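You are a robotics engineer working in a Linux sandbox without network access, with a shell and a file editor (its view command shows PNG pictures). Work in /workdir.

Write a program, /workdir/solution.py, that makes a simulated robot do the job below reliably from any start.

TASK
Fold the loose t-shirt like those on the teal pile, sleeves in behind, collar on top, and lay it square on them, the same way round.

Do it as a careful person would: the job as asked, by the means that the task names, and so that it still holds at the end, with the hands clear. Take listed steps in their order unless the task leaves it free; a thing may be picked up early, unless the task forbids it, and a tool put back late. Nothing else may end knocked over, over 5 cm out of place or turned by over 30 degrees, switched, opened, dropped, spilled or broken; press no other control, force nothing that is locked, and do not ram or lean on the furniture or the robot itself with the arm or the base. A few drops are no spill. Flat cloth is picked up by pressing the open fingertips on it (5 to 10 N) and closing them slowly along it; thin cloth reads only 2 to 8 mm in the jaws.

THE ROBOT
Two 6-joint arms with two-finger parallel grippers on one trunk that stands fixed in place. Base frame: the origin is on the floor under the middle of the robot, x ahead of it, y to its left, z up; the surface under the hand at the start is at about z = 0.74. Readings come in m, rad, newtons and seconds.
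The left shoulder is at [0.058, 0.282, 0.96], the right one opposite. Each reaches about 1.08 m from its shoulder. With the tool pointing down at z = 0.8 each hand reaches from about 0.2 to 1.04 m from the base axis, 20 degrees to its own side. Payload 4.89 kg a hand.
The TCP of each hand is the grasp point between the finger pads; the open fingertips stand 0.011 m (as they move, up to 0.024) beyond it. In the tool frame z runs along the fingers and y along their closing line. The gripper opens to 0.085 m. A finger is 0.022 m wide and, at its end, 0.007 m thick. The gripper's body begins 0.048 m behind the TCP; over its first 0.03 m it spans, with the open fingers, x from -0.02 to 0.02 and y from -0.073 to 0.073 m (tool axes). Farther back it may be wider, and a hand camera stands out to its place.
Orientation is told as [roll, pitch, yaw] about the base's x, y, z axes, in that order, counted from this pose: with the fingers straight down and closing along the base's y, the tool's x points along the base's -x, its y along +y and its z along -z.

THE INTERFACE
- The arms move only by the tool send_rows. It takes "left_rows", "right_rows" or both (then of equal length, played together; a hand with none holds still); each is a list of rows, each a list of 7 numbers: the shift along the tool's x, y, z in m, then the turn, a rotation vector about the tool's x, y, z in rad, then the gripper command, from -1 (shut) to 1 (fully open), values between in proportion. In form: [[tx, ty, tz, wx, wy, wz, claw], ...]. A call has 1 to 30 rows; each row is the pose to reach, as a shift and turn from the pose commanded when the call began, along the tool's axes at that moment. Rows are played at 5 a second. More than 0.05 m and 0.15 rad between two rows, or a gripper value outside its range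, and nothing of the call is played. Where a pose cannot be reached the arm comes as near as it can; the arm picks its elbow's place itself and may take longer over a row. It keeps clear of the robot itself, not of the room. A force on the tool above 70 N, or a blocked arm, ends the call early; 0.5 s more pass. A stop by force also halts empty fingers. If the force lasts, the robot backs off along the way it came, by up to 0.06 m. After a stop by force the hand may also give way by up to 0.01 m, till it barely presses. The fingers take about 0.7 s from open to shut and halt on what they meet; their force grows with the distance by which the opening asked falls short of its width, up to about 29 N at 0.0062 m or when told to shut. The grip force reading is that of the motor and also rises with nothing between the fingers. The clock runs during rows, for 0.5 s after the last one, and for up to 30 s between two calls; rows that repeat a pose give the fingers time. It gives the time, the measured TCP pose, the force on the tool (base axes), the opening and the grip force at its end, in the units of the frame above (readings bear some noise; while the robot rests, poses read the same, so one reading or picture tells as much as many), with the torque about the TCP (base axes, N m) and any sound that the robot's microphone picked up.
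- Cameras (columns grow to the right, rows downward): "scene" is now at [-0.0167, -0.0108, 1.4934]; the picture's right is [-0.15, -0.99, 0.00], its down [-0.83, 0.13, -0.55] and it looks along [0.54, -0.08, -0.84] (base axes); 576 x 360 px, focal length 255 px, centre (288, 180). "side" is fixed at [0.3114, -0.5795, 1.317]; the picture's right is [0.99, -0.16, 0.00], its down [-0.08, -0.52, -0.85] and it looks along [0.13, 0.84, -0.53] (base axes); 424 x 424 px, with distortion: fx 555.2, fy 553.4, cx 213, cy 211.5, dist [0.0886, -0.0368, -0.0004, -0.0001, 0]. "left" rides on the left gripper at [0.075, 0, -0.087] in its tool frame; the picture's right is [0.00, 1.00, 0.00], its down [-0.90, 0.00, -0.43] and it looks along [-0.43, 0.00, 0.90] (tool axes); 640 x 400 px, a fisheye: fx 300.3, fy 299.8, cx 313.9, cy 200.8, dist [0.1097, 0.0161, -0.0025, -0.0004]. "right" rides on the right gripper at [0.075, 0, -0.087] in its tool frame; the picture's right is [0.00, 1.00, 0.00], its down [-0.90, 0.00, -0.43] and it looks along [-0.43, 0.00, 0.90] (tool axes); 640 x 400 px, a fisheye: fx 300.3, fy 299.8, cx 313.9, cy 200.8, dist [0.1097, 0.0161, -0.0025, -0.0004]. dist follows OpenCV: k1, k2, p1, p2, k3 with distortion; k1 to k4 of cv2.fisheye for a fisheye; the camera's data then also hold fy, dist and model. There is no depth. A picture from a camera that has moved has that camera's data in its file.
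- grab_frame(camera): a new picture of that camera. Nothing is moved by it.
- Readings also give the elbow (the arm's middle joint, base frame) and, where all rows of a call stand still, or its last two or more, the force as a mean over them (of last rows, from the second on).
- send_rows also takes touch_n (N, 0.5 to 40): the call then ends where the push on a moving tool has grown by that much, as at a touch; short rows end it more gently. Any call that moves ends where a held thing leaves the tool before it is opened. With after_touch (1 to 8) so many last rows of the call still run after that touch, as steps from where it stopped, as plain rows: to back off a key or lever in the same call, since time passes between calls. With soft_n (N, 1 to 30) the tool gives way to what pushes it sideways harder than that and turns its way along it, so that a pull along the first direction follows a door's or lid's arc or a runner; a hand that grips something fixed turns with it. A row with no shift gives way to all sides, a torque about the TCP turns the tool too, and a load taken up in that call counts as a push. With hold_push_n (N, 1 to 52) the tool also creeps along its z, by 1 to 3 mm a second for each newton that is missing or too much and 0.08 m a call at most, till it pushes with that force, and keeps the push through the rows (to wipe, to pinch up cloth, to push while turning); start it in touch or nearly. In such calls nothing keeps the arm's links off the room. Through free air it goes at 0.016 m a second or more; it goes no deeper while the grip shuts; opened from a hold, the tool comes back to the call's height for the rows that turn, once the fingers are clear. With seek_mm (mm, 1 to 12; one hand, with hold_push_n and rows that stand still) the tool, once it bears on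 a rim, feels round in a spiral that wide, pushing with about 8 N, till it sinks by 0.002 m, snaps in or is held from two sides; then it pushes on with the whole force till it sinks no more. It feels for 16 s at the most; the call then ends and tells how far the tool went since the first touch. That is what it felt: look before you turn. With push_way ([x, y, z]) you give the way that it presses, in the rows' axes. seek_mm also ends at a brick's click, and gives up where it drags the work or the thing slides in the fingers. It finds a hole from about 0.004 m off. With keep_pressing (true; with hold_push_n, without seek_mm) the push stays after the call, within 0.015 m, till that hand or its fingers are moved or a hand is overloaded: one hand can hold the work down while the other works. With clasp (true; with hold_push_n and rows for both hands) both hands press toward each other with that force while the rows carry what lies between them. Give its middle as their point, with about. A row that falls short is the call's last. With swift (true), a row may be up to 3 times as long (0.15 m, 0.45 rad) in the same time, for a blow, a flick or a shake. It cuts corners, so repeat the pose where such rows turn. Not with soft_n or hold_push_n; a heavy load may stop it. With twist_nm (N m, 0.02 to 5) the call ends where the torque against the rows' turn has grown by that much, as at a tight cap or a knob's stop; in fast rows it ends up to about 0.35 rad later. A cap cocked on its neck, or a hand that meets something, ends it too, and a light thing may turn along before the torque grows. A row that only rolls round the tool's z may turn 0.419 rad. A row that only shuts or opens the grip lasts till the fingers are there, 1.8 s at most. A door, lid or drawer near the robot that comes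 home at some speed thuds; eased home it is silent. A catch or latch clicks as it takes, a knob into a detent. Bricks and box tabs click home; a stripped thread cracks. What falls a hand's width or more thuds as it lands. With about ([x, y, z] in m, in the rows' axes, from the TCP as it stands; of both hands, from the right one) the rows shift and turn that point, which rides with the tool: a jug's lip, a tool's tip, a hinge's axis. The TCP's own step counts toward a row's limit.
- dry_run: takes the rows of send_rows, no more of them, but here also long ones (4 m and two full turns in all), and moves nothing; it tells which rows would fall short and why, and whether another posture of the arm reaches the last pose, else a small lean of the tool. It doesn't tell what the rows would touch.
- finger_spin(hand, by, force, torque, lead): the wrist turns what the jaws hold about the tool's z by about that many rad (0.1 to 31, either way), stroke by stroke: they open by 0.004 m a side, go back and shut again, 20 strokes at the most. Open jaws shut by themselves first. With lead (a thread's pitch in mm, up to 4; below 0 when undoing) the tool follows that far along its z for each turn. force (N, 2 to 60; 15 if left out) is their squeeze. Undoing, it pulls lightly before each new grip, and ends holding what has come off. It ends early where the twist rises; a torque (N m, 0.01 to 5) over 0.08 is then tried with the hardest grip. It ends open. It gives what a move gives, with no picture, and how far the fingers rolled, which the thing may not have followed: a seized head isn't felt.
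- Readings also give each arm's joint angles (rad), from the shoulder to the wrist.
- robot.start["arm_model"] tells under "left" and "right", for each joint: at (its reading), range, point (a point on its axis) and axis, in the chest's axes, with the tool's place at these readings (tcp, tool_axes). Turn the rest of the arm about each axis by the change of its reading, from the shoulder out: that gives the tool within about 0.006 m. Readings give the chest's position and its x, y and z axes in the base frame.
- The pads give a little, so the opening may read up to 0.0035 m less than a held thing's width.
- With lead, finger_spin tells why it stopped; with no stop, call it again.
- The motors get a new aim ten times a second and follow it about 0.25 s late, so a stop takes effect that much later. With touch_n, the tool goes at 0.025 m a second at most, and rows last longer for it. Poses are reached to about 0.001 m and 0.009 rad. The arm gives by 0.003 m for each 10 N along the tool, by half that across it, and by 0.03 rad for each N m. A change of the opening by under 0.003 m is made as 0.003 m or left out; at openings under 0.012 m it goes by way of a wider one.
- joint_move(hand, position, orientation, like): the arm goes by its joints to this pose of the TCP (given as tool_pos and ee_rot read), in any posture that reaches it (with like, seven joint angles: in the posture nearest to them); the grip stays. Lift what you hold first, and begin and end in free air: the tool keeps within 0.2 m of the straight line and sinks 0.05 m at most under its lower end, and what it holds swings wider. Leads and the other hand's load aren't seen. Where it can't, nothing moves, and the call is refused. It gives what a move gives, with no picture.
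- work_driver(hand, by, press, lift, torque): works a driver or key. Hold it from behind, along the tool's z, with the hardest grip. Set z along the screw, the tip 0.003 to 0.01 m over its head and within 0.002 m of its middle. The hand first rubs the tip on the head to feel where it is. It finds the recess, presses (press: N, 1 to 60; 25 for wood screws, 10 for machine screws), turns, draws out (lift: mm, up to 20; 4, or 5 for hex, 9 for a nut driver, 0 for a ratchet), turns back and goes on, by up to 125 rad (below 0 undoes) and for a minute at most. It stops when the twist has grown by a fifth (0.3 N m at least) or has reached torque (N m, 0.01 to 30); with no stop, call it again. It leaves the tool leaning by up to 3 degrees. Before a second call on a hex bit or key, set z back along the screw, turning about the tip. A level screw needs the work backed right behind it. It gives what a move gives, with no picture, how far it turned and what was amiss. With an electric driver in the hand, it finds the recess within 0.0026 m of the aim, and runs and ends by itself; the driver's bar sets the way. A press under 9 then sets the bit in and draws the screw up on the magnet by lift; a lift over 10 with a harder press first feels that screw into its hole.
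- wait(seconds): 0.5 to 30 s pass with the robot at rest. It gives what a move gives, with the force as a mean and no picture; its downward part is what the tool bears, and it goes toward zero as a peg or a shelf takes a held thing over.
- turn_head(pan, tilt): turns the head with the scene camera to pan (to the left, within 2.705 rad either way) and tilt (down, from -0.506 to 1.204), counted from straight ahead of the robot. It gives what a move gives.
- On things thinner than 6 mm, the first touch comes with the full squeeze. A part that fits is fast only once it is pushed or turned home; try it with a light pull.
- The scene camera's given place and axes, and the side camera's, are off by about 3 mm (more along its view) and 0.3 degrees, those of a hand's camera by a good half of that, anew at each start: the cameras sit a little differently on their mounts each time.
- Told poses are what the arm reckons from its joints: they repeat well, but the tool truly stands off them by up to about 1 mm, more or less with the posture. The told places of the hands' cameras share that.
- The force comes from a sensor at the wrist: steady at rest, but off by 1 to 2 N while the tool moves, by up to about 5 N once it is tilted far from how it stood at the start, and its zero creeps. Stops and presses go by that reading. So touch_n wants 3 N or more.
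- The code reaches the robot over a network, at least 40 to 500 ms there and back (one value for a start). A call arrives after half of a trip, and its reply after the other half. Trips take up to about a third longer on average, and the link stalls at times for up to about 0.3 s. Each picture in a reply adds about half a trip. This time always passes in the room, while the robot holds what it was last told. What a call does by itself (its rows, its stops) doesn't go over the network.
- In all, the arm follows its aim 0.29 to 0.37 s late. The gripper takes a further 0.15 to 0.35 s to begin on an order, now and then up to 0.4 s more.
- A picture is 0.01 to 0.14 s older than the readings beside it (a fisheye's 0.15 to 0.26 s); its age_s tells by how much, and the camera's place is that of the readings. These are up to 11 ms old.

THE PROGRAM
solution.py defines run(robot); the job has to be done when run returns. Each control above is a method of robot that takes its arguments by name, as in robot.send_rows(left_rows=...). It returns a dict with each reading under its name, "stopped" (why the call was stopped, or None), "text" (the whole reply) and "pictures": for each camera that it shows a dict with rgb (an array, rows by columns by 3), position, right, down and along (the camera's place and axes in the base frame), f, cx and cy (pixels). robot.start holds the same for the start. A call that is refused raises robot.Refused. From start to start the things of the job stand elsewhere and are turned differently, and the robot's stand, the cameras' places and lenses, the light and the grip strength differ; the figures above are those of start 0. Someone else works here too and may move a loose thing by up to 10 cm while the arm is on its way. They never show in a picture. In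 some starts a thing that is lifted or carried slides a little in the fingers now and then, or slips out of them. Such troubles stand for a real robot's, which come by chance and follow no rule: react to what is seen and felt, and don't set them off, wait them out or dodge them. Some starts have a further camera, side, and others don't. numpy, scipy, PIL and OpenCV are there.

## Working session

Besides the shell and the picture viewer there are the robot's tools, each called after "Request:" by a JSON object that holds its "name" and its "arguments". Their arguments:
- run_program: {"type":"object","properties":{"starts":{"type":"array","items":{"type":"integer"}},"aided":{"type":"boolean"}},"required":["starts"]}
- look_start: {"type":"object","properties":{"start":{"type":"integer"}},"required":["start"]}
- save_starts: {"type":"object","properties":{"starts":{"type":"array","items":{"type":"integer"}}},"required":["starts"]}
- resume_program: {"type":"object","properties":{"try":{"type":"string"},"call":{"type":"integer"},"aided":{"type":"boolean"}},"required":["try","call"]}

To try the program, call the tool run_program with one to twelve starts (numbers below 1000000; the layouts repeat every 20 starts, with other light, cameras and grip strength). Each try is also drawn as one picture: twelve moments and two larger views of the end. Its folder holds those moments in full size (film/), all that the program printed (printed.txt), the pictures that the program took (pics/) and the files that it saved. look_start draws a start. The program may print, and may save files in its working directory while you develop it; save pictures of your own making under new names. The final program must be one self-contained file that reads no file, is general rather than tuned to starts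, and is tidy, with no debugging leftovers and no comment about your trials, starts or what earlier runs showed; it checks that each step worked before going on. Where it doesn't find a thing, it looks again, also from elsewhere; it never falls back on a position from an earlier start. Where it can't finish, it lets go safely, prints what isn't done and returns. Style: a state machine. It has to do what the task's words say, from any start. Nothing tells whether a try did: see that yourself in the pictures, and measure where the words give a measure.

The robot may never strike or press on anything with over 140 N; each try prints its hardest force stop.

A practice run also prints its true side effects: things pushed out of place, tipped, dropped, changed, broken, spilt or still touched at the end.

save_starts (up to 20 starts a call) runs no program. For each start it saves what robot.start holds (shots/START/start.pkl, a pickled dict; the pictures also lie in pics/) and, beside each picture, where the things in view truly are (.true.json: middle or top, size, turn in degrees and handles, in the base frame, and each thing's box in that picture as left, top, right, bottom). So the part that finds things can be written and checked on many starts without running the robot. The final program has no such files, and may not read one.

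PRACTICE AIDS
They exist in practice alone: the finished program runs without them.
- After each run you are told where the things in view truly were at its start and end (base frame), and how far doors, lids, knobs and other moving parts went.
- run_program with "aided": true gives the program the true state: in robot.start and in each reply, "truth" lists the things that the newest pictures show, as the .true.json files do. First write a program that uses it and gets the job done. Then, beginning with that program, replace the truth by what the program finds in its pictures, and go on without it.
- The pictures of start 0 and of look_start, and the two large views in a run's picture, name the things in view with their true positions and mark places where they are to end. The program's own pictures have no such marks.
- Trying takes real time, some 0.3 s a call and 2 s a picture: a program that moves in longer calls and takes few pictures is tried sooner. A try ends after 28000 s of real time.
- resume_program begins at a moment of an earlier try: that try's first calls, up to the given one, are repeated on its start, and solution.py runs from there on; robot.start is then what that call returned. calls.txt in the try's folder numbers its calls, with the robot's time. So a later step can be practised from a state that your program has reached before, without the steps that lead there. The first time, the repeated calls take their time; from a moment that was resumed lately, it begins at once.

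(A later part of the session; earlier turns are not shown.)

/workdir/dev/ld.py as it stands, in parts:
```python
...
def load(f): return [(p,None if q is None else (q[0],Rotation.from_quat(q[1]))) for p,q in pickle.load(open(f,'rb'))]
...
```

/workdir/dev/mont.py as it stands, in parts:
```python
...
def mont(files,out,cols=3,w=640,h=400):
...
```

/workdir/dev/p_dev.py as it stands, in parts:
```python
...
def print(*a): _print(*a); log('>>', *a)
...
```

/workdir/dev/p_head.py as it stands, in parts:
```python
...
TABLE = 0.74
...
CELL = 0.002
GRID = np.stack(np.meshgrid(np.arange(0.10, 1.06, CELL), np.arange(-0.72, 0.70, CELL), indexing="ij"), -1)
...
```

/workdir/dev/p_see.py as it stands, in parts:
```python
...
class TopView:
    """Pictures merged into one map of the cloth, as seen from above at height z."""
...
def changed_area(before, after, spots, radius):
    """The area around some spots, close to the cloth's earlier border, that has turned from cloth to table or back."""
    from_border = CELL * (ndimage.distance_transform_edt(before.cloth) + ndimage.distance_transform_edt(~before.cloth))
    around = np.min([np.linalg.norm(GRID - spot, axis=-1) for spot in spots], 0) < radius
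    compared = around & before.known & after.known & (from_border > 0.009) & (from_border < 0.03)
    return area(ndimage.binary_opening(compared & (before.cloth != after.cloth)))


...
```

```bash
cd /workdir; cat dev/p_job.py
```

```text
class Job:
    """The state machine. Each state is a method that returns the next one, or None at the end."""

    def __init__(self, robot):
        self.robot, self.hands = robot, Hands(robot)
        self.shirt = None  # frame on the shirt's hem
        self.centre = None  # where the shirt's middle was seen last
        self.flat = None  # the flat shirt's outline in that frame
        self.view = None  # the newest view of the shirt
        self.pile = None
        self.tucked = ()  # the sides (1 left, -1 right) that lie folded under
        self.handled = None  # the side that was lifted last
        self.laid = None  # the frame at which the folded shirt was put down
        self.result = None  # the pile with the folded shirt on it
        self.lost = True  # whether shirt or pile has to be searched for
        self.troubles = 0

    def run(self):
        state = self.find
        while state:
            try:
                state = state()
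            except (Trouble, self.robot.Refused) as trouble:
                state = self.recover(trouble)

    # ---- states

    def find(self):
        """Finds shirt and pile roughly, looking again from other places till both have been seen."""
        shirt = pile = None
        for place in (None, (0.52, 0.1), (0.45, -0.2), (0.62, -0.1)):
            shots = []
            if place:
                self.robot.turn_head(pan=float(np.arctan2(place[1] - 0.15, place[0])), tilt=1.0)
                shots = self.look_with_both(Frame(place, 0), 0.13)
            view = TopView(shots + [self.hands.shot("scene")], TABLE + 0.015)
            for mask in view.pieces():
                if area(mask) > 0.065 and shirt is None:
                    shirt = mask, view.outline(mask)
                elif 0.02 < area(mask) <= 0.065 and pile is None:
                    pile = Frame(middle(mask), collar_yaw(mask))
            if shirt and pile:
                self.centre = middle(shirt[0])
                self.shirt = self.shirt or mirror_frame(*shirt)[0]
                self.pile, self.lost = self.measure_stack(pile), False
                return self.inspect
        raise Trouble("the loose shirt and its pile are not both in sight")

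    def inspect(self):
        """Looks how far the shirt is folded and picks the next step."""
        mask, outline = self.survey()
        if self.flat is None:
            frame, mismatch = mirror_frame(mask, outline)
            if mismatch > 0.006:
                raise Trouble("the shirt does not lie flat and open")
            self.shirt, self.flat = frame, frame.local(outline)
        fits = {tucked: match(self.model(tucked), self.shirt.yaw, outline) for tucked in ((), (1,), (-1,), (1, -1))}
        self.tucked = min(fits, key=lambda tucked: fits[tucked][1])
        frame, stray = fits[self.tucked]
        if stray > MAX_STRAY:
            return self.recover("the shirt lies rumpled", self.spread)
        self.shirt = frame
        if len(self.tucked) == 2:
            return self.stack
        if self.tucked:
            self.shirt, _ = register(self.flat[self.tucked[0] * self.flat[:, 1] < 0.04], frame, outline)
        return self.tuck

    def tuck(self):
        """Folds the next side under, with its sleeve."""
        side = -self.tucked[0] if self.tucked else 1
        line = self.fold_line(side)
        self.lift_side(side, line, line, OPEN_SIDE, TUCK_LIFT, 0.007 if self.tucked else 0.013)
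        return self.inspect

    def spread(self):
        """Lifts a rumpled shirt by its good side till it hangs straight, and lays it out again."""
        mask = self.view.nearest(self.centre, 0.1)
        outline, fits = self.view.outline(mask), []
        for side in (-self.handled,) if self.handled else (1, -1):
            for tucked in ((), (side,)):
                model = self.model(tucked)
                frame, distances = register(model[side * model[:, 1] > 0.04], self.shirt, outline)
                fits.append((np.percentile(distances, 75), side, tucked, frame))
        misfit, side, tucked, self.shirt = min(fits, key=lambda fit: fit[0])
        if misfit > 0.01:
            return self.give_up("the shirt is too rumpled to be spread out")
        line = self.fold_line(side) - [0, side * 0.016 * len(tucked)]
        along, across = self.shirt.local(GRID[mask]).T
        ends = [along[np.abs(across - line[k, 1]) < 0.006] for k in (0, 1)]
        if not all(len(end) for end in ends):
            return self.give_up("the shirt is too rumpled to be spread out")
        spots = np.column_stack([[ends[0].min() + PINCH_INSET, ends[1].max() - PINCH_INSET], line[:, 1]])
        self.lift_side(side, spots, line, FOLDED_SIDE if tucked else OPEN_SIDE, FULL_LIFT, 0.04)
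        self.handled = -side
        return self.inspect

    def stack(self):
        """Folds the strip in half and lays it on the pile."""
        self.pile = self.measure_stack(self.pile.frame)
        mask, outline = self.survey()
        if match(self.model(self.tucked), self.shirt.yaw, outline)[1] > MAX_STRAY:
            return self.inspect
        strip, length, width = box_of(mask, outline, self.shirt.yaw)
        crease = strip.moved(min(length / 2 - self.pile.length - 0.011, 0), 0)
        self.lay_on_pile(crease, width, 0.0)
        return self.verify

    def verify(self):
        """Checks that the pile has grown by a shirt and that nothing hangs over."""
        self.let_go()
        self.hands.move([{"left": tool_pose((0.5, 0.1), 0.27, -1.2)}], opening=OPEN, exact=False)
        self.result = self.measure_stack(self.pile.frame)
        grown = self.result.height - self.pile.height
        excess = max(self.result.length - self.pile.length, self.result.width - self.pile.width)
        if grown > 0.01 and excess < 0.028:
            print("Done: the shirt lies folded on its pile.")
            return None
        return self.recover("the shirt does not lie square on its pile", self.restack)

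    def restack(self):
        """Takes the folded shirt up again by its fold and lays it on the pile anew."""
        frame, agreement = follow(self.pile.pic, self.laid, TABLE + self.result.height, self.result.pic)
        if agreement < 0.5:
            return self.give_up("the shirt has come unfolded")
        self.look_with_both(Frame(self.centre, self.shirt.yaw), 0.13)
        crease = frame.moved(STRIP.opening / 2 + 0.004 - self.pile.length / 2, 0)
        self.lay_on_pile(crease, self.pile.width, self.result.height)
        return self.verify

    def recover(self, trouble, then=None):
        """Lets go and goes on with the given state, or else from a new look."""
        print(f"Trouble: {trouble}")
        self.let_go()
        self.troubles += 1
        if self.troubles >= MAX_TROUBLES:
            return self.give_up(trouble)
        if then:
            return then
        if self.laid:
            return self.verify
        return self.find if self.lost else self.inspect

    def give_up(self, reason):
        self.let_go()
        left = "squaring the shirt on the pile" if self.laid else "folding the shirt and laying it on the pile"
        print(f"Not done: {left} ({reason}).")

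    # ---- looking

    def look_with_both(self, frame, apart):
        frame = Frame(np.minimum(frame.origin, HEADROOM), frame.yaw)
        lowest = min(self.hands.tip(h)[2] for h in HANDS)
        self.hands.move([pair(frame, apart, height) for height in (min(lowest, LOOK_HEIGHT), LOOK_HEIGHT)],
                        opening=OPEN, exact=False)
        return [self.hands.shot(h) for h in HANDS]

    def survey(self):
        """The shirt's mask and outline, from both hands' cameras above it."""
        for apart in (0.13, 0.13, 0.17):
            self.view = TopView(self.look_with_both(Frame(self.centre, self.shirt.yaw), apart), TABLE + 0.004)
            mask = self.view.nearest(self.centre, 0.2)
            if mask is None:
                break
            self.centre = middle(mask)
            if self.view.whole(mask):
                return mask, self.view.outline(mask)
        self.lost = True
        raise Trouble("the shirt is not where it was")

    def measure_stack(self, frame):
        """Measures the pile from two places above it, starting from a guess."""
        if self.hands.tip("right")[2] < 0.2:
            self.look_with_both(Frame(self.centre, self.shirt.yaw), 0.13)
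        for _ in range(3):
            shots, first = [], min(0, HEADROOM[0] - frame.at(0.06, 0)[0])
            for along in (first, first + 0.08):
                above = tool_pose(frame.at(along, 0.058), LOOK_HEIGHT, frame.yaw + np.pi / 2, 0.14 * frame.v)
                self.hands.move([{"right": above}], opening=OPEN, exact=False)
                shots.append(self.hands.shot("right"))
            height = top_height(shots, frame)
            view = TopView(shots, TABLE + height - 0.008)
            mask = view.nearest(frame.origin, 0.15)
            if mask is None:
                break
            guess, frame = frame, Frame(middle(mask), frame.yaw if self.pile else collar_yaw(mask))
            if view.whole(mask):
                frame, length, width = box_of(mask, view.outline(mask), frame.yaw)
                if np.linalg.norm(frame.origin - guess.origin) < 0.035 and abs(frame.yaw - guess.yaw) < 0.2:
                    return Stack(frame, length, width, height, shots[0][0])
        self.lost = True
        raise Trouble("the pile is not where it was")

    def fold_line(self, side):
        """The two pinch spots of a side's fold line, at the hem and the shoulder, in the shirt's frame."""
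        across = self.pile.width / 2 - 0.001
        shoulder = self.flat[np.abs(np.abs(self.flat[:, 1]) - across) < 0.004, 0].max()
        return np.array([[PINCH_INSET, side * across], [shoulder - PINCH_INSET, side * across]])

    def model(self, tucked):
        """The outline that the shirt should have with these sides folded under."""
        points = self.flat
        for side in tucked:
            hem, shoulder = self.fold_line(side) + [[-PINCH_INSET, 0], [PINCH_INSET, -side * 0.004]]
            points = np.vstack([points[side * points[:, 1] < side * shoulder[1]], np.linspace(hem, shoulder, 200)])
        return points

    # ---- handling

    def check_unmoved(self, radius):
        """Compares the cloth within a radius of the lowered hands with the last survey."""
        close = TopView([self.hands.shot(h) for h in HANDS], TABLE + 0.004)
        if changed_area(self.view, close, [self.hands.tip(h)[:2] for h in HANDS], radius) > 0.009 * radius ** 2:
            raise Trouble("the shirt has been moved")

    def pinch(self, station, kind):
        """Pinches the cloth up from a station just over it, wider each time till all layers are caught.

        Gives the opening that did it.
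        """
        for attempt in range(3):
            opening, push = kind.opening + 0.009 * attempt, kind.push + 2 * attempt
            self.hands.move([station], opening=opening)
            self.hands.jaws([opening] * 6, hold_push_n=push)
            self.hands.shut(push)
            if self.hands.thickness() >= kind.thickness:
                return opening
            self.hands.jaws(np.linspace(0.015, opening, 5), hold_push_n=push)
        raise Trouble("the pinch keeps missing some of the layers")

    def lift_side(self, side, spots, line, kind, lift, pull):
        """Lifts the shirt by two spots, held taut on a line, and lays it down with all outside that line underneath.

        It ends with a pull outward that smooths the shirt.
        """
        shirt, outward = self.shirt, side * self.shirt.v
        taut = line + [[-0.002, 0], [0.002, 0]]

        def station(order, places, out, height, lean=0):
            poses = {}
            for hand, place in zip(order, shirt.world(places) + out * outward):
                back = np.clip((place[0] - HEADROOM[0]) / 0.25, 0, 0.8) if height > 0.2 else 0
                poses[hand] = tool_pose(place, height, shirt.yaw, 0.15 * lean * outward - [back, 0])
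            return poses

        def route(order, end):
            way = lift + TUCK_DOWN + ((end, 0.008, 1), (end + 0.012, 0.035, 1), (end + 0.01, 0.14, 0))
            return [station(order, taut, *point) for point in way]

        order = self.hands.choose((HANDS[::-side], HANDS[::side]),
                                  lambda order: [station(order, spots, 0, 0.0)] + route(order, pull))
        self.hands.move([station(order, spots, 0, 0.06)], opening=kind.opening)
        self.check_unmoved(0.13)
        opening = self.pinch(station(order, spots, 0, 0.012), kind)
        self.handled = side
        *carried, up, away = route(order, pull - (opening - kind.opening) / 2)
        try:
            self.hands.carry(carried, 0.025)
        except Slip:
            self.hands.move([{h: pose for h, pose in poses.items() if self.hands.width(h) > EMPTY} or poses
                             for poses in carried[-2:]], 0.025, exact=False)
            raise
        self.hands.jaws([0.02])
        self.hands.move([up, away], 0.03, exact=False)

    def lay_on_pile(self, crease, width, height):
        """Pinches the shirt across a crease, lets it hang doubled, and lays it on the pile."""
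        hands, apart = self.hands, width / 2 - 0.024
        back = max(0.1, (crease.origin[0] - HEADROOM[0] + 0.04) / 0.25)
        hanging = pair(crease, apart, CARRY_HEIGHT, (back, back, 0.1, 0.1))

        opening = STRIP.opening

        def route(way, far, near):
            fold = self.pile.frame.moved(opening / 2 - 0.013 - self.pile.length / 2, 0)
            return [pair(fold.moved(ahead, 0), apart, self.pile.height + over, share * np.array(far) + (1 - share) * np.array(near))
                    for ahead, over, share in way]

        def plan(lead):
            beyond = self.pile.frame.at(self.pile.length / 2 + 0.05, -apart)[0] - HEADROOM[0] - 0.04
            clear = [leans for leans in FAR_LEANS if 0.3 * np.sin(leans[1]) > beyond]
            far = hands.choose(clear, lambda far: lead + route(LAY_DOWN[:2], far, far))
            return far, hands.choose(NEAR_LEANS, lambda near: lead + route(LAY_DOWN + LAY_AWAY, far, near))

        leans = plan([hanging])
        hands.move([pair(crease, apart, height + 0.06)], opening=opening)
        if not self.laid:
            self.check_unmoved(0.3)
        opening = self.pinch(pair(crease, apart, height + 0.012), STRIP)
        hands.carry([pair(crease, apart, height + 0.1), hanging], 0.025)
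        for _ in range(3):
            hands.carry(route(LAY_DOWN[:1], *leans), 0.025)
            pic, _ = hands.shot("right")
            frame, agreement = follow(self.pile.pic, self.pile.frame, TABLE + self.pile.height, pic)
            if agreement < 0.7 or (np.linalg.norm(frame.origin - self.pile.frame.origin) < 0.008
                                   and abs(frame.yaw - self.pile.frame.yaw) < 0.06):
                break
            self.pile = self.pile._replace(frame=frame, pic=pic)
            leans = plan([])
        self.laid = self.pile.frame
        hands.carry(route(LAY_DOWN[1:], *leans), 0.02)
        hands.jaws([0.028])
        hands.move(route(LAY_AWAY, *leans), 0.03, exact=False)

    def let_go(self):
        """Sets down what the hands hold, opens them and raises them clear of the cloth."""
        hands = self.hands

        def ground(hand):
            on_pile = self.pile and np.linalg.norm(hands.tip(hand)[:2] - self.pile.frame.origin) < 0.2
            return self.pile.height if on_pile else 0.0

        steps = []
        if any(hands.opening[h] == 0 for h in HANDS):
            steps += [lambda: hands.to_height({h: ground(h) + 0.015 for h in HANDS}, step=0.025), lambda: hands.jaws([0.028])]
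        if any(hands.tip(h)[2] < 0.14 for h in HANDS) or steps:
            steps += [lambda: hands.to_height({h: max(hands.tip(h)[2], 0.16) for h in HANDS})]
        for step in steps:
            try:
                step()
            except (Trouble, self.robot.Refused) as trouble:
                print(f"Trouble while letting go: {trouble}")


def run(robot):
    Job(robot).run()
```

```bash
cd /workdir; cat dev/p_dev.py dev/v2.py; cat dev/ld.py; ls runs | tail -30
```

```text
import time, sys, pickle
T0 = time.time()
np.set_printoptions(suppress=True, precision=3, linewidth=200)
LOG = open('log.txt', 'a'); _print = print
def log(*a): _print(*a, file=LOG, flush=True)
def print(*a): _print(*a); log('>>', *a)
def things(r):
    T = r.get('truth') or []
    return T['things'] if isinstance(T, dict) else T
def layout(robot):
    C = [(0.539,-0.014),(0.506,0.06),(0.512,0.069),(0.478,0.013),(0.477,0.009),(0.497,0.13),(0.501,0.008),(0.54,0.176),(0.534,0.049),(0.511,-0.014),(0.512,0.068),(0.508,0.002),(0.514,-0.024),(0.481,0.11),(0.524,0.085),(0.504,0.043),(0.545,0.063),(0.526,0.066),(0.633,0.099),(0.457,0.084)]
    t = [t for t in things(robot.start) if t['name'] == 'teal t-shirt']
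    return int(np.argmin(np.linalg.norm(np.array(C)-t[0]['centre'][:2], axis=1))) if t else 0
def dump(name, shots):
    pickle.dump([(p, None if q is None else (q[0], q[1].as_quat())) for p, q in shots], open(name+'.pkl', 'wb'))
def ortho(pic, fr, z, a0, a1, w, res=0.001):
    A, B = np.meshgrid(np.arange(a1, a0, -res), np.arange(w, -w, -res), indexing='ij')
    return np.uint8(resample(pic, pic['rgb'], fr.world(np.stack([A, B], -1)), z))[..., ::-1].copy()
def shirt_line(T, fr):
    for t in T:
        if t['name'] == 'teal t-shirt':
            f = lambda p: [int(round(1000*x)) for x in (*fr.local(p[:2]), p[2]-TABLE)]
            return f"own {[f(p) for p in t['own_corners']]} neck {f(t['neck'])} hull {[f(p)[:2] for p in t['corners']]} top {t['top_z']} {t['lies_open']}".replace(', ', ',')
def pile_frame(T):
    P = [t for t in T if 'folded' in t['name'] and t['centre'][2] > 0.76]
    return Frame(P[0]['centre'][:2], np.radians(P[0]['yaw'] + 90)) if P else None
class Spy:
    def __init__(s, r): s.r = r; s.T = []; s.hook = None
    def __getattr__(s, n): return getattr(s.r, n)
    def grab_frame(s, **k):
        x = s.r.grab_frame(**k); s.T = things(x); return x
    def send_rows(s, **k):
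        if s.hook: k = s.hook(k)
        x = s.r.send_rows(**k)
        if x['stopped'] or 'out of reach' in x['text']: log('  !!', x['stopped'], [l[:200] for l in x['text'].split('\n') if 'reach' in l], [x[h + '_tool_pos'] for h in HANDS])
        return x
def wrap(cls, name, after):
    f = getattr(cls, name)
    def g(self, *a, **k):
        r = f(self, *a, **k); after(self, r, *a); return r
    setattr(cls, name, g)
SEEN = []
wrap(Hands, 'shot', lambda s, r, *a: SEEN.append(r))
grips = lambda b: ' '.join(f"{b.width(h)*1000:.1f}/{b.reply[h+'_grip_force']:.0f}" for h in HANDS)
wrap(Hands, 'shut', lambda s, r, *a: log('  pinch', grips(s), round(s.thickness() * 1000, 2)))
wrap(Hands, 'choose', lambda s, r, *a: log('  chose', r))
def after_stack(s, r, *a):
    tf = pile_frame(s.robot.T); s.tf = tf or getattr(s, 'tf', None); dump('stack%d' % len(SEEN), SEEN[-2:])
    log('  stack', np.round([r.length, r.width, r.height], 3), *([np.round(1000 * tf.local(r.frame.at(-r.length / 2, 0))), round(np.degrees(r.frame.yaw - tf.yaw), 1)] if tf else []))
    if s.laid:
        fr = s.tf or s.pile.frame.moved(0.1145 - s.pile.length / 2, 0)
        log('END', shirt_line(s.robot.T, fr.moved(-0.1145, 0)))
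        o = ortho(r.pic, fr, TABLE + 0.06, -0.15, 0.15, 0.15)[:300, :300].copy(); cv2.rectangle(o, (150 - 95, 150 - 114), (150 + 95, 150 + 114), (0, 0, 255)); cv2.imwrite('end.png', o)
wrap(Job, 'measure_stack', after_stack)
def after_inspect(s, r):
    dump('view%d' % len(SEEN), SEEN[-2:])
    log(f"inspect t={s.hands.reply['time']:.0f}", s.tucked, '->', r and r.__name__, shirt_line(s.robot.T, s.shirt))
wrap(Job, 'inspect', after_inspect)
_follow = follow
def follow(e, frame, z, pic):
    r = _follow(e, frame, z, pic); log('  follow', np.round(1000 * frame.local(r[0].origin)), round(r[0].yaw - frame.yaw, 2), round(r[1], 2)); return r
_match = match
def match(*a):
    r = _match(*a)
    if r[1] < 0.05: log('  stray', round(r[1] * 1000))
    return r
def run(robot):
    spy = Spy(robot); job = Job(spy); vary(layout(robot), spy, job); job.run(); log('wall', round(time.time() - T0))
def vary(k, spy, job):
    """Fault injection: a hand lets go in mid-air, a thin pinch, or a misplaced pile."""
    mode = {0: 'drop', 1: 'drop', 2: 'drop', 3: 'drop', 9: 'drop', 11: 'drop', 5: 'thin', 8: 'thin', 13: 'off', 16: 'off', 15: 'off'}.get(k)
    log('PARAM', k, mode)
    if mode == 'drop':
        nth, hand, row = {0: (1, 'right', 8), 1: (1, 'left', 12), 2: (2, 'right', 8), 3: (2, 'left', 12), 9: (2, 'right', 3), 11: (1, 'left', 16)}[k]
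        count = [0]; carry = Hands.carry
        def faulty(self, stations, step):
            count[0] += 1
            if count[0] != nth: return carry(self, stations, step)
            carry(self, self.track(stations, step)[:row], step + 0.01)
            for w in (0.03, 0):
                self.send({hand: [[0, 0, 0, 0, 0, 0, 2 * w / OPEN - 1]]})
            log('  dropped', grips(self)); raise Slip('injected')
        Hands.carry = faulty
    if mode == 'thin':
        count = [0]; th = Hands.thickness; sh = Hands.shut
        def shut(self, push): count[0] += 1; return sh(self, push)
        Hands.shut = shut
        Hands.thickness = lambda self: 0.001 if count[0] in ((1, 4) if k == 5 else (2, 4, 5)) else th(self)
    if mode == 'off':
        global follow
        f0 = follow; off = {13: (0.04, 0, 0), 16: (0, 0.04, 0.1), 15: (-0.04, -0.02, 0)}[k]
        def follow(e, frame, z, pic):
            if job.laid: return f0(e, frame, z, pic)
            return frame, 1.0
        lay = Job.lay_on_pile
        def shifted(self, *a):
            if self.laid: return lay(self, *a)
            true = self.pile; self.pile = true._replace(frame=true.frame.moved(*off)); lay(self, *a); self.pile = true
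        Job.lay_on_pile = shifted
exec(open('dev/p_head.py').read()+open('dev/p_see.py').read())
import pickle,glob,sys
np.set_printoptions(suppress=True,precision=3,linewidth=200)
def load(f): return [(p,None if q is None else (q[0],Rotation.from_quat(q[1]))) for p,q in pickle.load(open(f,'rb'))]
def draw(v):
    o=np.zeros(GRID.shape[:2]+(3,),np.uint8); o[v.known]=90; o[v.cloth]=255; return o
011_start26
011_start27
011_start30
011_start32
011_start35
011_start37
011_start38
012_start40
012_start41
012_start44
012_start45
012_start47
012_start48
012_start51
012_start52
012_start53
012_start54
012_start58
012_start59
013_start60
013_start61
013_start62
013_start63
013_start65
013_start68
013_start69
013_start71
013_start73
013_start75
013_start76
```

```bash
cd /workdir; for s in 60 61 62 63 65; do echo "== $s"; cut -c1-260 runs/013_start$s/log.txt; done
```

```text
== 60
PARAM 0 drop
  stack [0.224 0.179 0.033] [-109.   -2.] 0.9
  stray 0
inspect t=13 () -> tuck own [[0,167,2],[-1,-166,2],[345,-253,3],[347,251,3]] neck [434,0,2] hull [[0,167],[-1,-166],[345,-253],[347,251]] top 0.748 1.0
  chose ('right', 'left')
  pinch 4.4/9 4.4/11 4.67
  dropped 4.0/8 0.0/24
>> Trouble: injected
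>> Trouble: the shirt lies rumpled
inspect t=45 (-1,) -> spread own [[46,18,2],[23,-145,2],[372,-231,2],[363,54,1]] neck [446,25,2] hull [[23,-145],[362,-240],[449,80],[47,53]] top 0.788 0.65
  chose ('left', 'right')
  pinch 4.0/31 4.0/10 4.31
  stray 14
inspect t=79 (-1,) -> tuck own [[6,164,2],[14,1,2],[350,62,1],[342,250,7]] neck [431,5,2] hull [[6,164],[5,-71],[430,-74],[342,250]] top 0.759 0.75
  chose ('right', 'left')
  pinch 4.0/10 3.5/8 3.74
  stray 12
inspect t=108 (1, -1) -> stack own [[2,20,2],[13,-7,2],[346,57,1],[343,-44,4]] neck [431,-1,2] hull [[11,84],[8,-80],[424,-86],[424,86]] top 0.762 0.48
  stack [0.223 0.178 0.034] [-108.   -2.] 0.6
  stray 12
  chose (0.2, 0.2, 0.1, 0.1)
  chose (-0.25, -0.3, 0.15, 0.15)
  pinch 7.9/18 8.4/18 8.43
  follow [2. 0.] 0.0 0.98
  stack [0.228 0.176 0.066] [-113.   -1.] -1.5
END own [[199,35,50],[198,-31,46],[166,43,58],[143,-56,62]] neck [213,2,43] hull [[1,76],[10,-85],[208,-98],[208,91]] top 0.815 0.27
>> Done: the shirt lies folded on its pile.
wall 752
== 61
PARAM 1 drop
  stack [0.224 0.179 0.038] [-110.   -2.] 0.6
  stray 0
inspect t=13 () -> tuck own [[4,168,2],[-2,-165,2],[343,-257,3],[351,248,3]] neck [435,-6,2] hull [[4,168],[-2,-165],[343,-257],[351,248]] top 0.75 1.0
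  chose ('right', 'left')
  pinch 4.1/7 4.3/13 4.31
  dropped 0.0/30 4.1/12
>> Trouble: injected
  !! None ['right hand out of reach, approached as far as the arm can: row 3 (row 3: the arm would meet the other arm; short by 0.003 m and 0.0 rad)'] [[0.6923, 0.0385, 0.8874], [0.2793, 0.135, 0.8849]]
>> Trouble: the shirt lies rumpled
inspect t=52 (-1,) -> spread own [[-20,57,2],[-32,-131,3],[318,-231,3],[319,-4,1]] neck [371,-71,6] hull [[-32,-131],[309,-238],[400,-47],[9,115]] top 0.779 0.55
>> Trouble: the arms cannot reach the way that the cloth has to go
>> Trouble: the shirt lies rumpled
inspect t=56 (-1,) -> spread own [[11,35,2],[-1,-154,3],[348,-255,3],[350,-29,1]] neck [401,-95,6] hull [[-1,-154],[339,-263],[431,-72],[41,92]] top 0.779 0.55
>> Trouble: the arms cannot reach the way that the cloth has to go
>> Trouble: the shirt lies rumpled
inspect t=61 (-1,) -> spread own [[10,33,2],[-2,-155,3],[348,-255,3],[349,-29,1]] neck [400,-95,6] hull [[-2,-155],[339,-263],[430,-71],[39,90]] top 0.779 0.55
>> Trouble: the arms cannot reach the way that the cloth has to go
>> Trouble: the shirt lies rumpled
>> Not done: folding the shirt and laying it on the pile (the shirt lies rumpled).
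inspect t=65 (-1,) -> None own [[10,33,2],[-2,-156,3],[348,-255,3],[349,-29,1]] neck [400,-95,6] hull [[-2,-156],[339,-263],[430,-71],[39,90]] top 0.779 0.55
wall 260
== 62
PARAM 2 drop
  stack [0.224 0.179 0.033] [-112.   -1.] -0.3
  stray 0
inspect t=12 () -> tuck own [[-1,168,2],[-1,-166,2],[343,-251,3],[345,253,3]] neck [432,0,2] hull [[-1,168],[-1,-166],[343,-251],[345,253]] top 0.749 1.0
  chose ('right', 'left')
  pinch 4.0/13 4.3/10 4.38
  stray 7
inspect t=41 (1,) -> tuck own [[2,11,2],[-2,-163,3],[344,-252,3],[347,-71,1]] neck [432,-1,2] hull [[3,80],[-2,-163],[344,-252],[421,86]] top 0.76 0.76
  chose ('left', 'right')
  pinch 3.6/8 4.3/12 3.85
  dropped 3.6/7 0.0/33
>> Trouble: injected
  !! None ['left hand out of reach, approached as far as the arm can: row 2 (row 2: the arm would meet the other arm; short by 0.029 m and 0.0 rad)'] [[0.32, -0.0437, 0.8221], [0.6757, 0.1391, 0.852]]
>> Trouble: the shirt lies rumpled
inspect t=74 (1, -1) -> spread own [[-14,7,2],[-8,-71,2],[315,-99,5],[317,-61,16]] neck [405,11,14] hull [[-18,70],[2,-107],[315,-99],[402,71]] top 0.78 0.42
  chose ('right', 'left')
  pinch 5.3/26 4.3/41 5.54
  stray 46
>> Trouble: the shirt lies rumpled
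inspect t=106 (1, -1) -> spread own [[5,69,2],[43,-96,13],[411,-69,2],[351,-19,1]] neck [422,76,15] hull [[8,138],[42,-95],[405,-80],[422,128]] top 0.772 0.55
  chose ('right', 'left')
  pinch 6.7/22 6.5/20 7.11
  stray 48
>> Trouble: the shirt lies rumpled
inspect t=141 (1, -1) -> spread own [[3,77,2],[46,-84,13],[412,-50,1],[355,-7,1]] neck [421,90,9] hull [[9,152],[46,-84],[407,-60],[425,138]] top 0.776 0.55
>> Trouble: the arms cannot reach the way that the cloth has to go
  stray 48
>> Trouble: the shirt lies rumpled
inspect t=144 (1, -1) -> spread own [[2,21,2],[48,-140,13],[413,-101,1],[356,-59,1]] neck [420,39,9] hull [[7,95],[48,-140],[408,-111],[423,88]] top 0.776 0.55
>> Trouble: the arms cannot reach the way that the cloth has to go
  stray 48
>> Trouble: the shirt lies rumpled
>> Not done: folding the shirt and laying it on the pile (the shirt lies rumpled).
inspect t=147 (1, -1) -> None own [[2,21,2],[48,-140,13],[413,-100,1],[356,-58,1]] neck [420,40,9] hull [[7,95],[48,-140],[408,-110],[423,89]] top 0.776 0.55
wall 774
== 63
PARAM 3 drop
  stack [0.223 0.178 0.038] [-111.    1.] 0.5
  stray 0
inspect t=13 () -> tuck own [[1,167,2],[0,-166,2],[346,-253,3],[349,251,3]] neck [435,-2,2] hull [[1,167],[0,-166],[346,-253],[349,251]] top 0.748 1.0
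  chose ('right', 'left')
  pinch 3.9/10 4.7/7 4.21
  stray 8
inspect t=44 (1,) -> tuck own [[8,30,2],[1,-165,3],[347,-254,2],[345,-46,1]] neck [434,-2,2] hull [[7,79],[1,-165],[347,-254],[424,84]] top 0.764 0.78
  chose ('left', 'right')
  pinch 3.9/27 3.9/26 4.67
  dropped 0.0/21 3.1/26
>> Trouble: injected
>> Trouble: the shirt lies rumpled
inspect t=77 (1, -1) -> spread own [[37,30,2],[48,23,5],[378,11,5],[347,-68,1]] neck [440,-24,2] hull [[38,86],[49,-11],[425,-106],[444,63]] top 0.789 0.35
  chose ('right', 'left')
  pinch 5.2/26 6.0/16 5.97
  stray 15
  stray 46
inspect t=111 (1,) -> tuck own [[4,-7,2],[4,-164,13],[339,-253,5],[357,-79,1]] neck [429,-11,2] hull [[2,60],[4,-164],[339,-253],[420,69]] top 0.763 0.72
  chose ('left', 'right')
  pinch 3.1/7 4.4/8 3.32
  pinch 4.4/7 4.4/9 4.61
  stray 12
inspect t=158 (1, -1) -> stack own [[11,14,2],[9,-13,2],[347,65,6],[348,-12,13]] neck [432,-12,2] hull [[8,77],[7,-77],[429,-82],[422,82]] top 0.767 0.46
  stack [0.225 0.18  0.035] [-112.    1.] 0.4
  stray 13
  chose (0.8, 0.2, 0.15, 0)
  chose (-0.2, -0.4, 0.3, 0)
  pinch 8.1/21 9.6/21 8.72
  follow [0. 0.] 0.0 0.98
  stack [0.23  0.179 0.071] [-119.   -4.] 2.8
END own [[163,14,46],[184,-63,46],[157,61,64],[150,-28,54]] neck [210,0,43] hull [[1,82],[3,-76],[209,-88],[196,99]] top 0.816 0.27
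>> Done: the shirt lies folded on its pile.
wall 1053
== 65
PARAM 5 thin
  stack [0.223 0.179 0.037] [-110.   -2.] 0.3
  stray 0
inspect t=13 () -> tuck own [[4,168,2],[1,-165,2],[346,-253,3],[351,251,3]] neck [437,-1,2] hull [[1,-165],[346,-253],[351,251],[4,168]] top 0.749 1.0
  chose ('right', 'left')
  pinch 3.6/23 3.9/24 1.0
  pinch 4.5/7 3.6/24 4.32
  stray 8
inspect t=54 (1,) -> tuck own [[12,36,2],[2,-162,3],[346,-254,3],[350,-51,1]] neck [436,-4,2] hull [[2,-162],[346,-254],[427,83],[8,79]] top 0.763 0.77
  chose ('left', 'right')
>> Trouble: the shirt has been moved
  stray 7
inspect t=65 (1,) -> tuck own [[12,35,2],[3,-163,3],[347,-253,3],[351,-50,1]] neck [436,-3,2] hull [[3,-163],[347,-253],[427,85],[9,79]] top 0.763 0.77
  chose ('left', 'right')
>> Trouble: the shirt has been moved
  stray 7
inspect t=77 (1,) -> tuck own [[12,35,2],[3,-163,3],[347,-253,3],[351,-50,1]] neck [437,-3,2] hull [[3,-163],[347,-253],[428,85],[9,79]] top 0.763 0.77
  chose ('left', 'right')
>> Trouble: the shirt has been moved
  stray 7
inspect t=89 (1,) -> tuck own [[12,35,2],[3,-163,3],[347,-253,3],[351,-50,1]] neck [437,-3,2] hull [[3,-163],[347,-253],[427,85],[9,79]] top 0.763 0.77
  chose ('left', 'right')
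>> Trouble: the shirt has been moved
  stray 7
inspect t=101 (1,) -> tuck own [[12,36,2],[3,-162,3],[347,-253,3],[351,-50,1]] neck [437,-3,2] hull [[3,-162],[347,-253],[427,85],[9,79]] top 0.763 0.77
  chose ('left', 'right')
>> Trouble: the shirt has been moved
  stray 7
inspect t=113 (1,) -> tuck own [[12,35,2],[3,-163,3],[347,-253,3],[351,-50,1]] neck [436,-3,2] hull [[3,-163],[347,-253],[427,85],[9,79]] top 0.763 0.77
  chose ('left', 'right')
>> Trouble: the shirt has been moved
  stray 7
inspect t=125 (1,) -> tuck own [[12,36,2],[3,-163,3],[347,-253,3],[351,-50,1]] neck [437,-3,2] hull [[3,-163],[347,-253],[427,85],[9,79]] top 0.763 0.77
  chose ('left', 'right')
>> Trouble: the shirt has been moved
  stray 7
inspect t=137 (1,) -> tuck own [[12,35,2],[3,-163,3],[347,-253,3],[351,-50,1]] neck [437,-3,2] hull [[3,-163],[347,-253],[427,85],[9,79]] top 0.763 0.77
  chose ('left', 'right')
>> Trouble: the shirt has been moved
>> Not done: folding the shirt and laying it on the pile (the shirt has been moved).
wall 297
```

```bash
cd /workdir; for s in 68 69 71 73 75 76; do echo "== $s"; grep -v chose runs/013_start$s/log.txt | grep -v '^inspect' | cut -c1-260 ; done; ls runs/013_start73; cat dev/mont.py; python3 dev/mont.py 4 runs/013_start{60,63,68,69,71,73,75,76}/end.png
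```

```text
== 68
PARAM 8 thin
  stack [0.224 0.179 0.036] [-112.    0.] 0.7
  stray 0
  pinch 4.4/7 4.8/6 4.61
  stray 4
  pinch 4.8/8 3.6/27 1.0
  pinch 4.4/27 5.2/6 5.21
  stray 8
  stack [0.224 0.179 0.036] [-112.   -0.] 0.8
  stray 9
  pinch 7.2/24 8.5/13 1.0
  pinch 7.5/15 8.1/16 1.0
  pinch 8.1/25 8.5/15 8.85
  follow [0. 0.] 0.0 0.98
  stack [0.234 0.191 0.064] [-123.   -4.] 2.9
END own [[184,52,49],[168,-20,48],[143,55,66],[145,-1,47]] neck [206,-2,43] hull [[-4,80],[-2,-97],[208,-90],[196,96]] top 0.815 0.29
>> Done: the shirt lies folded on its pile.
wall 930
== 69
PARAM 9 drop
  stack [0.225 0.179 0.038] [-112.    1.] -0.1
  stray 0
  pinch 4.0/8 3.6/34 4.24
  stray 4
  pinch 3.6/35 3.6/13 3.99
  dropped 3.2/35 0.0/28
>> Trouble: injected
  !! None ['left hand out of reach, approached as far as the arm can: row 4 (row 4: the arm would meet the other arm; short by 0.017 m and 0.0 rad)'] [[0.3089, -0.1149, 0.9069], [0.6938, -0.0288, 0.9245]]
>> Trouble: the shirt lies rumpled
  pinch 4.3/35 4.8/9 5.07
  stray 4
  pinch 3.6/10 3.6/12 3.9
  stray 4
  stack [0.225 0.179 0.037] [-112.    1.] -0.1
  stray 5
  pinch 7.2/16 9.6/32 7.67
  follow [0. 0.] 0.0 0.98
  stack [0.229 0.192 0.066] [-118.   -3.] -0.0
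END own [[193,44,47],[191,-50,44],[158,41,56],[151,-28,51]] neck [213,-11,43] hull [[3,-92],[201,-106],[202,96],[1,85]] top 0.816 0.29
>> Done: the shirt lies folded on its pile.
wall 967
== 71
PARAM 11 drop
  stack [0.224 0.179 0.035] [-110.   -4.] 0.7
  stray 0
  pinch 3.6/22 3.9/22 4.26
  dropped 0.0/16 3.6/22
>> Trouble: injected
  !! None ['right hand out of reach, approached as far as the arm can: row 4 (row 4: the arm would meet the other arm; short by 0.029 m and 0.0 rad)'] [[0.6863, -0.0092, 0.9233], [0.3074, 0.1225, 0.8951]]
  stray 49
>> Trouble: the shirt lies rumpled
  pinch 3.3/22 3.9/22 3.95
  stray 7
  pinch 3.6/22 3.6/9 3.88
  stray 9
  stack [0.223 0.179 0.035] [-110.   -4.] 0.7
  stray 9
  pinch 8.4/16 8.1/10 8.4
  follow [0. 0.] 0.0 0.98
  stack [0.23  0.194 0.062] [-117.   -6.] 1.8
END own [[197,44,47],[198,-52,47],[154,31,49],[150,-46,55]] neck [213,14,43] hull [[3,87],[5,-89],[202,-103],[195,109]] top 0.817 0.29
>> Done: the shirt lies folded on its pile.
wall 850
== 73
PARAM 13 off
  stack [0.223 0.179 0.036] [-113.    0.] 0.4
  stray 0
  pinch 4.0/13 4.4/15 4.4
  stray 4
  pinch 4.4/15 3.6/42 4.84
  stray 5
  stack [0.223 0.179 0.036] [-113.    0.] 0.3
  stray 4
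  pinch 7.1/26 6.3/32 7.25
  stack [0.243 0.184 0.068] [-102.    1.] -1.4
END own [[242,48,42],[226,-42,52],[196,44,57],[192,2,46]] neck [247,-6,37] hull [[45,86],[32,-89],[241,-104],[239,91]] top 0.813 0.29
>> Done: the shirt lies folded on its pile.
wall 620
== 75
PARAM 15 off
  stack [0.224 0.179 0.037] [-113.   -0.] 0.2
  stray 0
  pinch 3.9/21 3.9/20 4.51
  stray 7
  pinch 3.9/21 3.9/21 4.52
  stray 8
  stack [0.223 0.178 0.038] [-113.   -1.] 0.2
  stray 7
  pinch 7.6/18 8.7/21 8.13
  stack [0.251 0.182 0.072] [-140.  -25.] 5.5
END own [[134,1,46],[128,-62,46],[103,35,64],[111,-58,58]] neck [167,-19,43] hull [[-33,58],[-35,-101],[165,-109],[156,80]] top 0.811 0.26
>> Done: the shirt lies folded on its pile.
wall 626
== 76
PARAM 16 off
  stack [0.226 0.18  0.03 ] [-113.   -1.] 0.5
  stray 0
  pinch 3.8/7 4.6/9 4.02
  stray 6
  pinch 4.6/13 4.6/9 4.86
  stray 4
  stack [0.225 0.18  0.032] [-113.   -1.] 0.5
  stray 4
  pinch 7.7/19 7.7/20 8.28
  stack [0.239 0.204 0.06 ] [-125.   19.] -0.3
END own [[184,81,46],[189,2,46],[135,101,53],[160,14,57]] neck [215,54,44] hull [[17,-58],[214,-43],[193,130],[-12,111]] top 0.812 0.28
>> Done: the shirt lies folded on its pile.
wall 624
calls.txt
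end.png
film
film.png
log.txt
pics
printed.txt
solution.py
stack15.pkl
stack22.pkl
stack3.pkl
view13.pkl
view5.pkl
view9.pkl
import sys,cv2,numpy as np
def mont(files,out,cols=3,w=640,h=400):
    ims=[]
    for f in files:
        im=cv2.imread(f) if isinstance(f,str) else f
        s=min(w/im.shape[1],h/im.shape[0]); im=cv2.resize(im,None,fx=s,fy=s,interpolation=cv2.INTER_AREA if s<1 else cv2.INTER_CUBIC)
        c=np.zeros((h,w,3),np.uint8); c[:im.shape[0],:im.shape[1]]=im[:h,:w]
        if isinstance(f,str): cv2.putText(c,'/'.join(f.split('/')[-3::2]),(4,16),0,0.5,(0,0,255),1)
        ims.append(c)
    while len(ims)%cols: ims.append(ims[0]*0)
    cv2.imwrite(out,np.vstack([np.hstack(ims[i:i+cols]) for i in range(0,len(ims),cols)]))
if __name__=='__main__':
    mont(sys.argv[2:],'pics/m.png',int(sys.argv[1]))
```

View /workdir/pics/m.png

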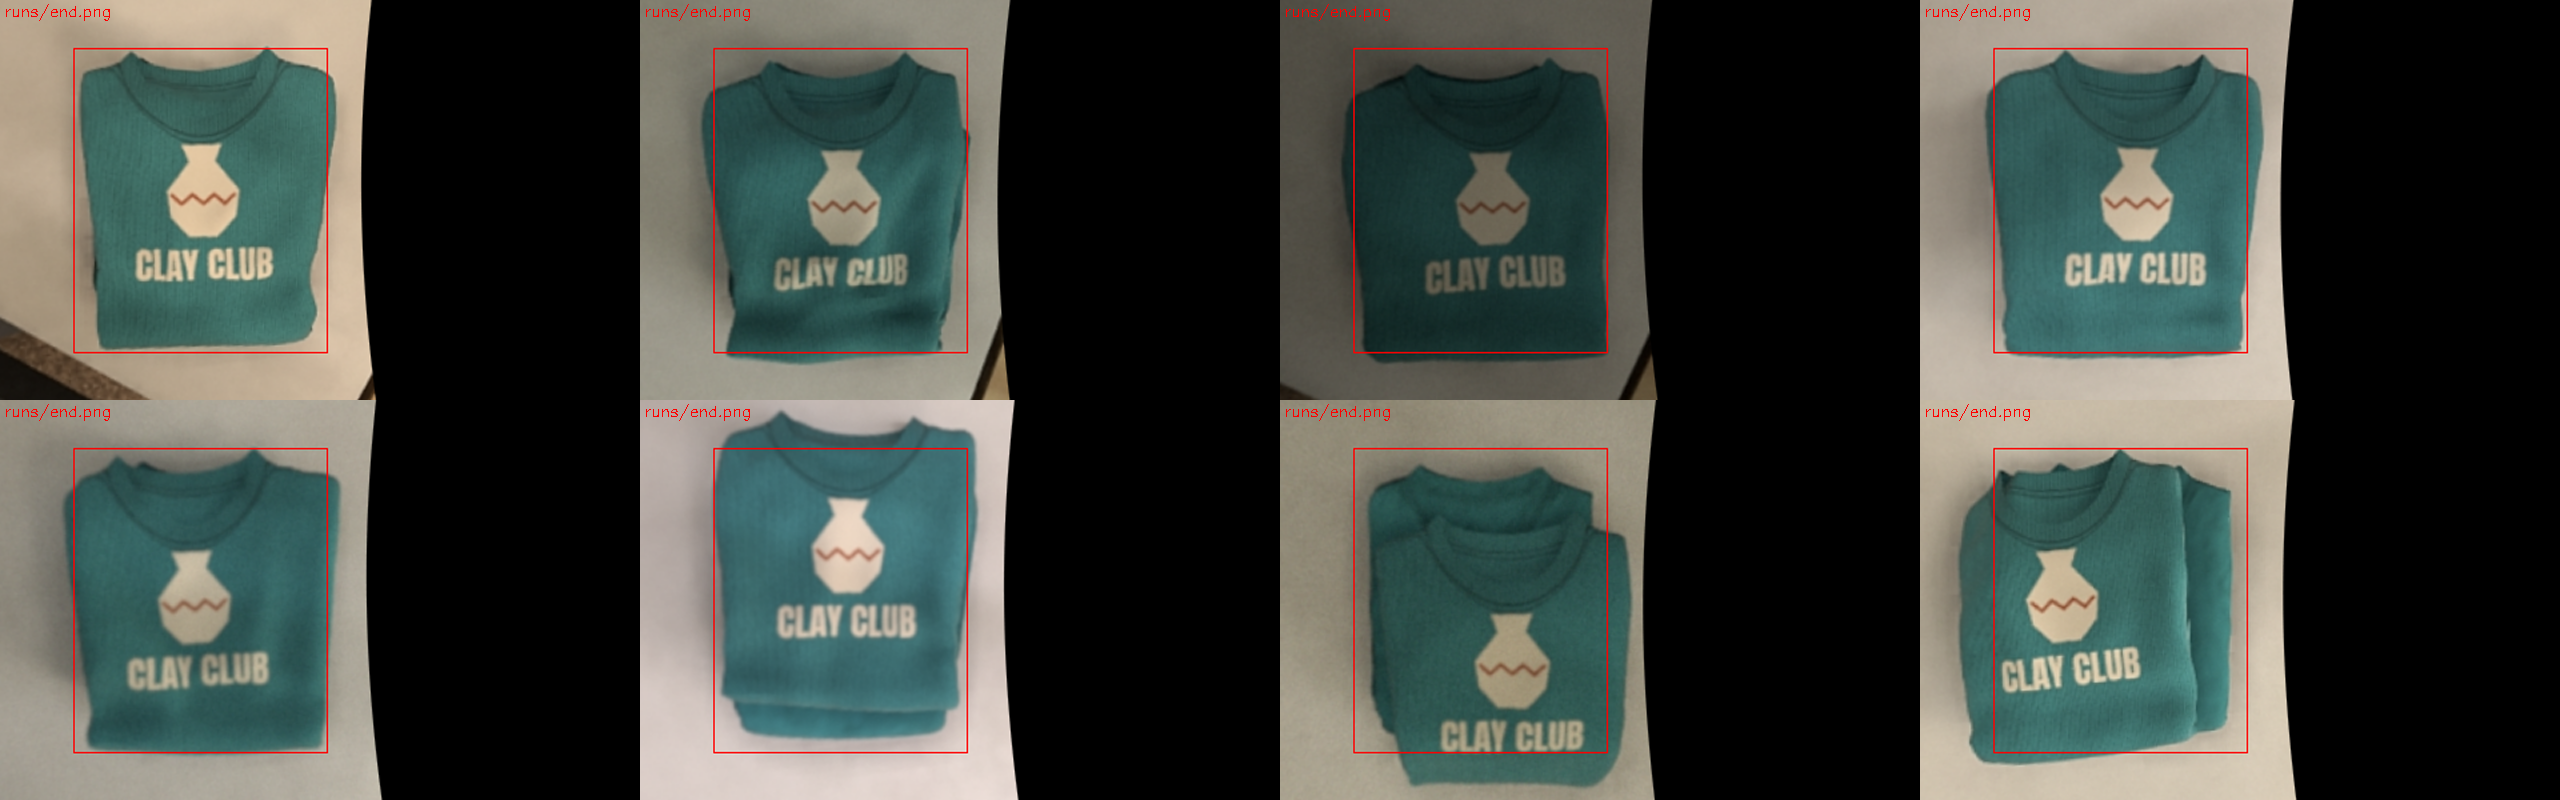

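```bash
cd /workdir; ls runs/013_start65 runs/013_start65/pics | head -80; head -40 runs/013_start65/calls.txt | cut -c1-200
```

```text
runs/013_start65:
calls.txt
film
film.png
log.txt
pics
printed.txt
solution.py
stack3.pkl
view13.pkl
view17.pkl
view21.pkl
view25.pkl
view29.pkl
view33.pkl
view37.pkl
view5.pkl
view9.pkl

runs/013_start65/pics:
000_left.json
000_left.png
000_right.json
000_right.png
000_scene.json
000_scene.png
000_side.json
000_side.png
001_scene.json
001_scene.png
005_right.json
005_right.png
008_right.json
008_right.png
012_left.json
012_left.png
013_right.json
013_right.png
018_left.json
018_left.png
019_right.json
019_right.png
037_left.json
037_left.png
038_right.json
038_right.png
043_left.json
043_left.png
044_right.json
044_right.png
049_left.json
049_left.png
050_right.json
050_right.png
055_left.json
055_left.png
056_right.json
056_right.png
061_left.json
061_left.png
062_right.json
062_right.png
067_left.json
067_left.png
068_right.json
068_right.png
073_left.json
073_left.png
074_right.json
074_right.png
079_left.json
079_left.png
080_right.json
080_right.png
085_left.json
085_left.png
086_right.json
086_right.png
091_left.json
091_left.png
1 0.1 s grab_frame
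2 4.3 s send_rows
3 5.5 s wait
4 5.5 s grab_frame
5 6.7 s send_rows
6 7.8 s wait
7 7.9 s grab_frame
8 11.9 s send_rows
9 13.0 s wait
10 13.1 s grab_frame
11 13.2 s grab_frame
12 13.6 s dry_run
13 17.0 s send_rows
14 18.1 s wait
15 18.2 s grab_frame
16 18.3 s grab_frame
17 19.7 s send_rows
18 21.6 s send_rows
19 24.3 s send_rows
20 27.2 s send_rows
21 28.8 s send_rows
22 30.7 s send_rows
23 38.9 s send_rows
24 44.0 s send_rows
25 46.4 s send_rows
26 48.3 s send_rows
27 52.4 s send_rows
28 53.5 s wait
29 53.6 s grab_frame
30 53.8 s grab_frame
31 54.2 s dry_run
32 57.5 s send_rows
33 58.6 s wait
34 58.7 s grab_frame
35 58.9 s grab_frame
36 60.4 s send_rows
37 64.3 s send_rows
38 65.4 s wait
39 65.5 s grab_frame
40 65.7 s grab_frame
```

```bash
cd /workdir; cat runs/013_start65/pics/043_left.json | head -60; cat > dev/t8.py <<'EOF'
exec(open('dev/ld.py').read())
import json
def pic(f):
    j=json.load(open(f+'.json')); p=dict(j); p['rgb']=cv2.imread(f+'.png')[...,::-1]
    for k in ('position','right','down','along'): p[k]=np.array(p[k],float)
    if 'left' in f.split('/')[-1] or 'right' in f.split('/')[-1]:
        M=np.array([[0,1,0],[-0.90,0,-0.43],[-0.43,0,0.90]]); C=np.array([p['right'],p['down'],p['along']])
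        R=Rotation.from_matrix(C.T@M); return p,(p['position']-R.apply([0.075,0,-0.087]),R)
    return p,None
EOF
cat > dev/t9.py <<'EOF'
exec(open('dev/t8.py').read())
d='runs/013_start65/pics/'
a=TopView([pic(d+'037_left'),pic(d+'038_right')],TABLE+0.004); s=[pic(d+'043_left'),pic(d+'044_right')]; b=TopView(s,TABLE+0.004)
o=np.zeros(GRID.shape[:2]+(3,),np.uint8); o[b.known]=60; o[...,2][a.cloth]=255; o[...,1][b.cloth]=255
for p,q in s:
    c=((q[0][:2]-GRID[0,0])/CELL).astype(int); cv2.circle(o,(int(c[1]),int(c[0])),65,(255,0,0))
print(changed_area(a,b,[q[0][:2] for p,q in s],0.13),0.009*0.13**2)
from mont import mont
mont([o[::-1,::-1].copy(),d+'043_left.png',d+'044_right.png'],'pics/m.png',3)
EOF
PYTHONPATH=dev python3 dev/t9.py
```

```text
{"position": [0.2027, 0.1023, 0.9115], "right": [0.1044, 0.9945, 0.0076], "down": [0.8959, -0.0973, 0.4333], "along": [0.4317, -0.0384, -0.9012], "f": 300.3, "cx": 313.9, "cy": 200.8, "fy": 299.8, "dist": [0.1097, 0.0161, -0.0025, -0.0004], "model": "fisheye", "age_s": 0.189}Traceback (most recent call last):
  File "/workdir/dev/t9.py", line 1, in <module>
    exec(open('dev/t8.py').read())
    ~~~~^^^^^^^^^^^^^^^^^^^^^^^^^^
  File "<string>", line 1, in <module>
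  File "<string>", line 1, in <module>
  File "<string>", line 9, in <module>
ModuleNotFoundError: No module named 'cv2'
```

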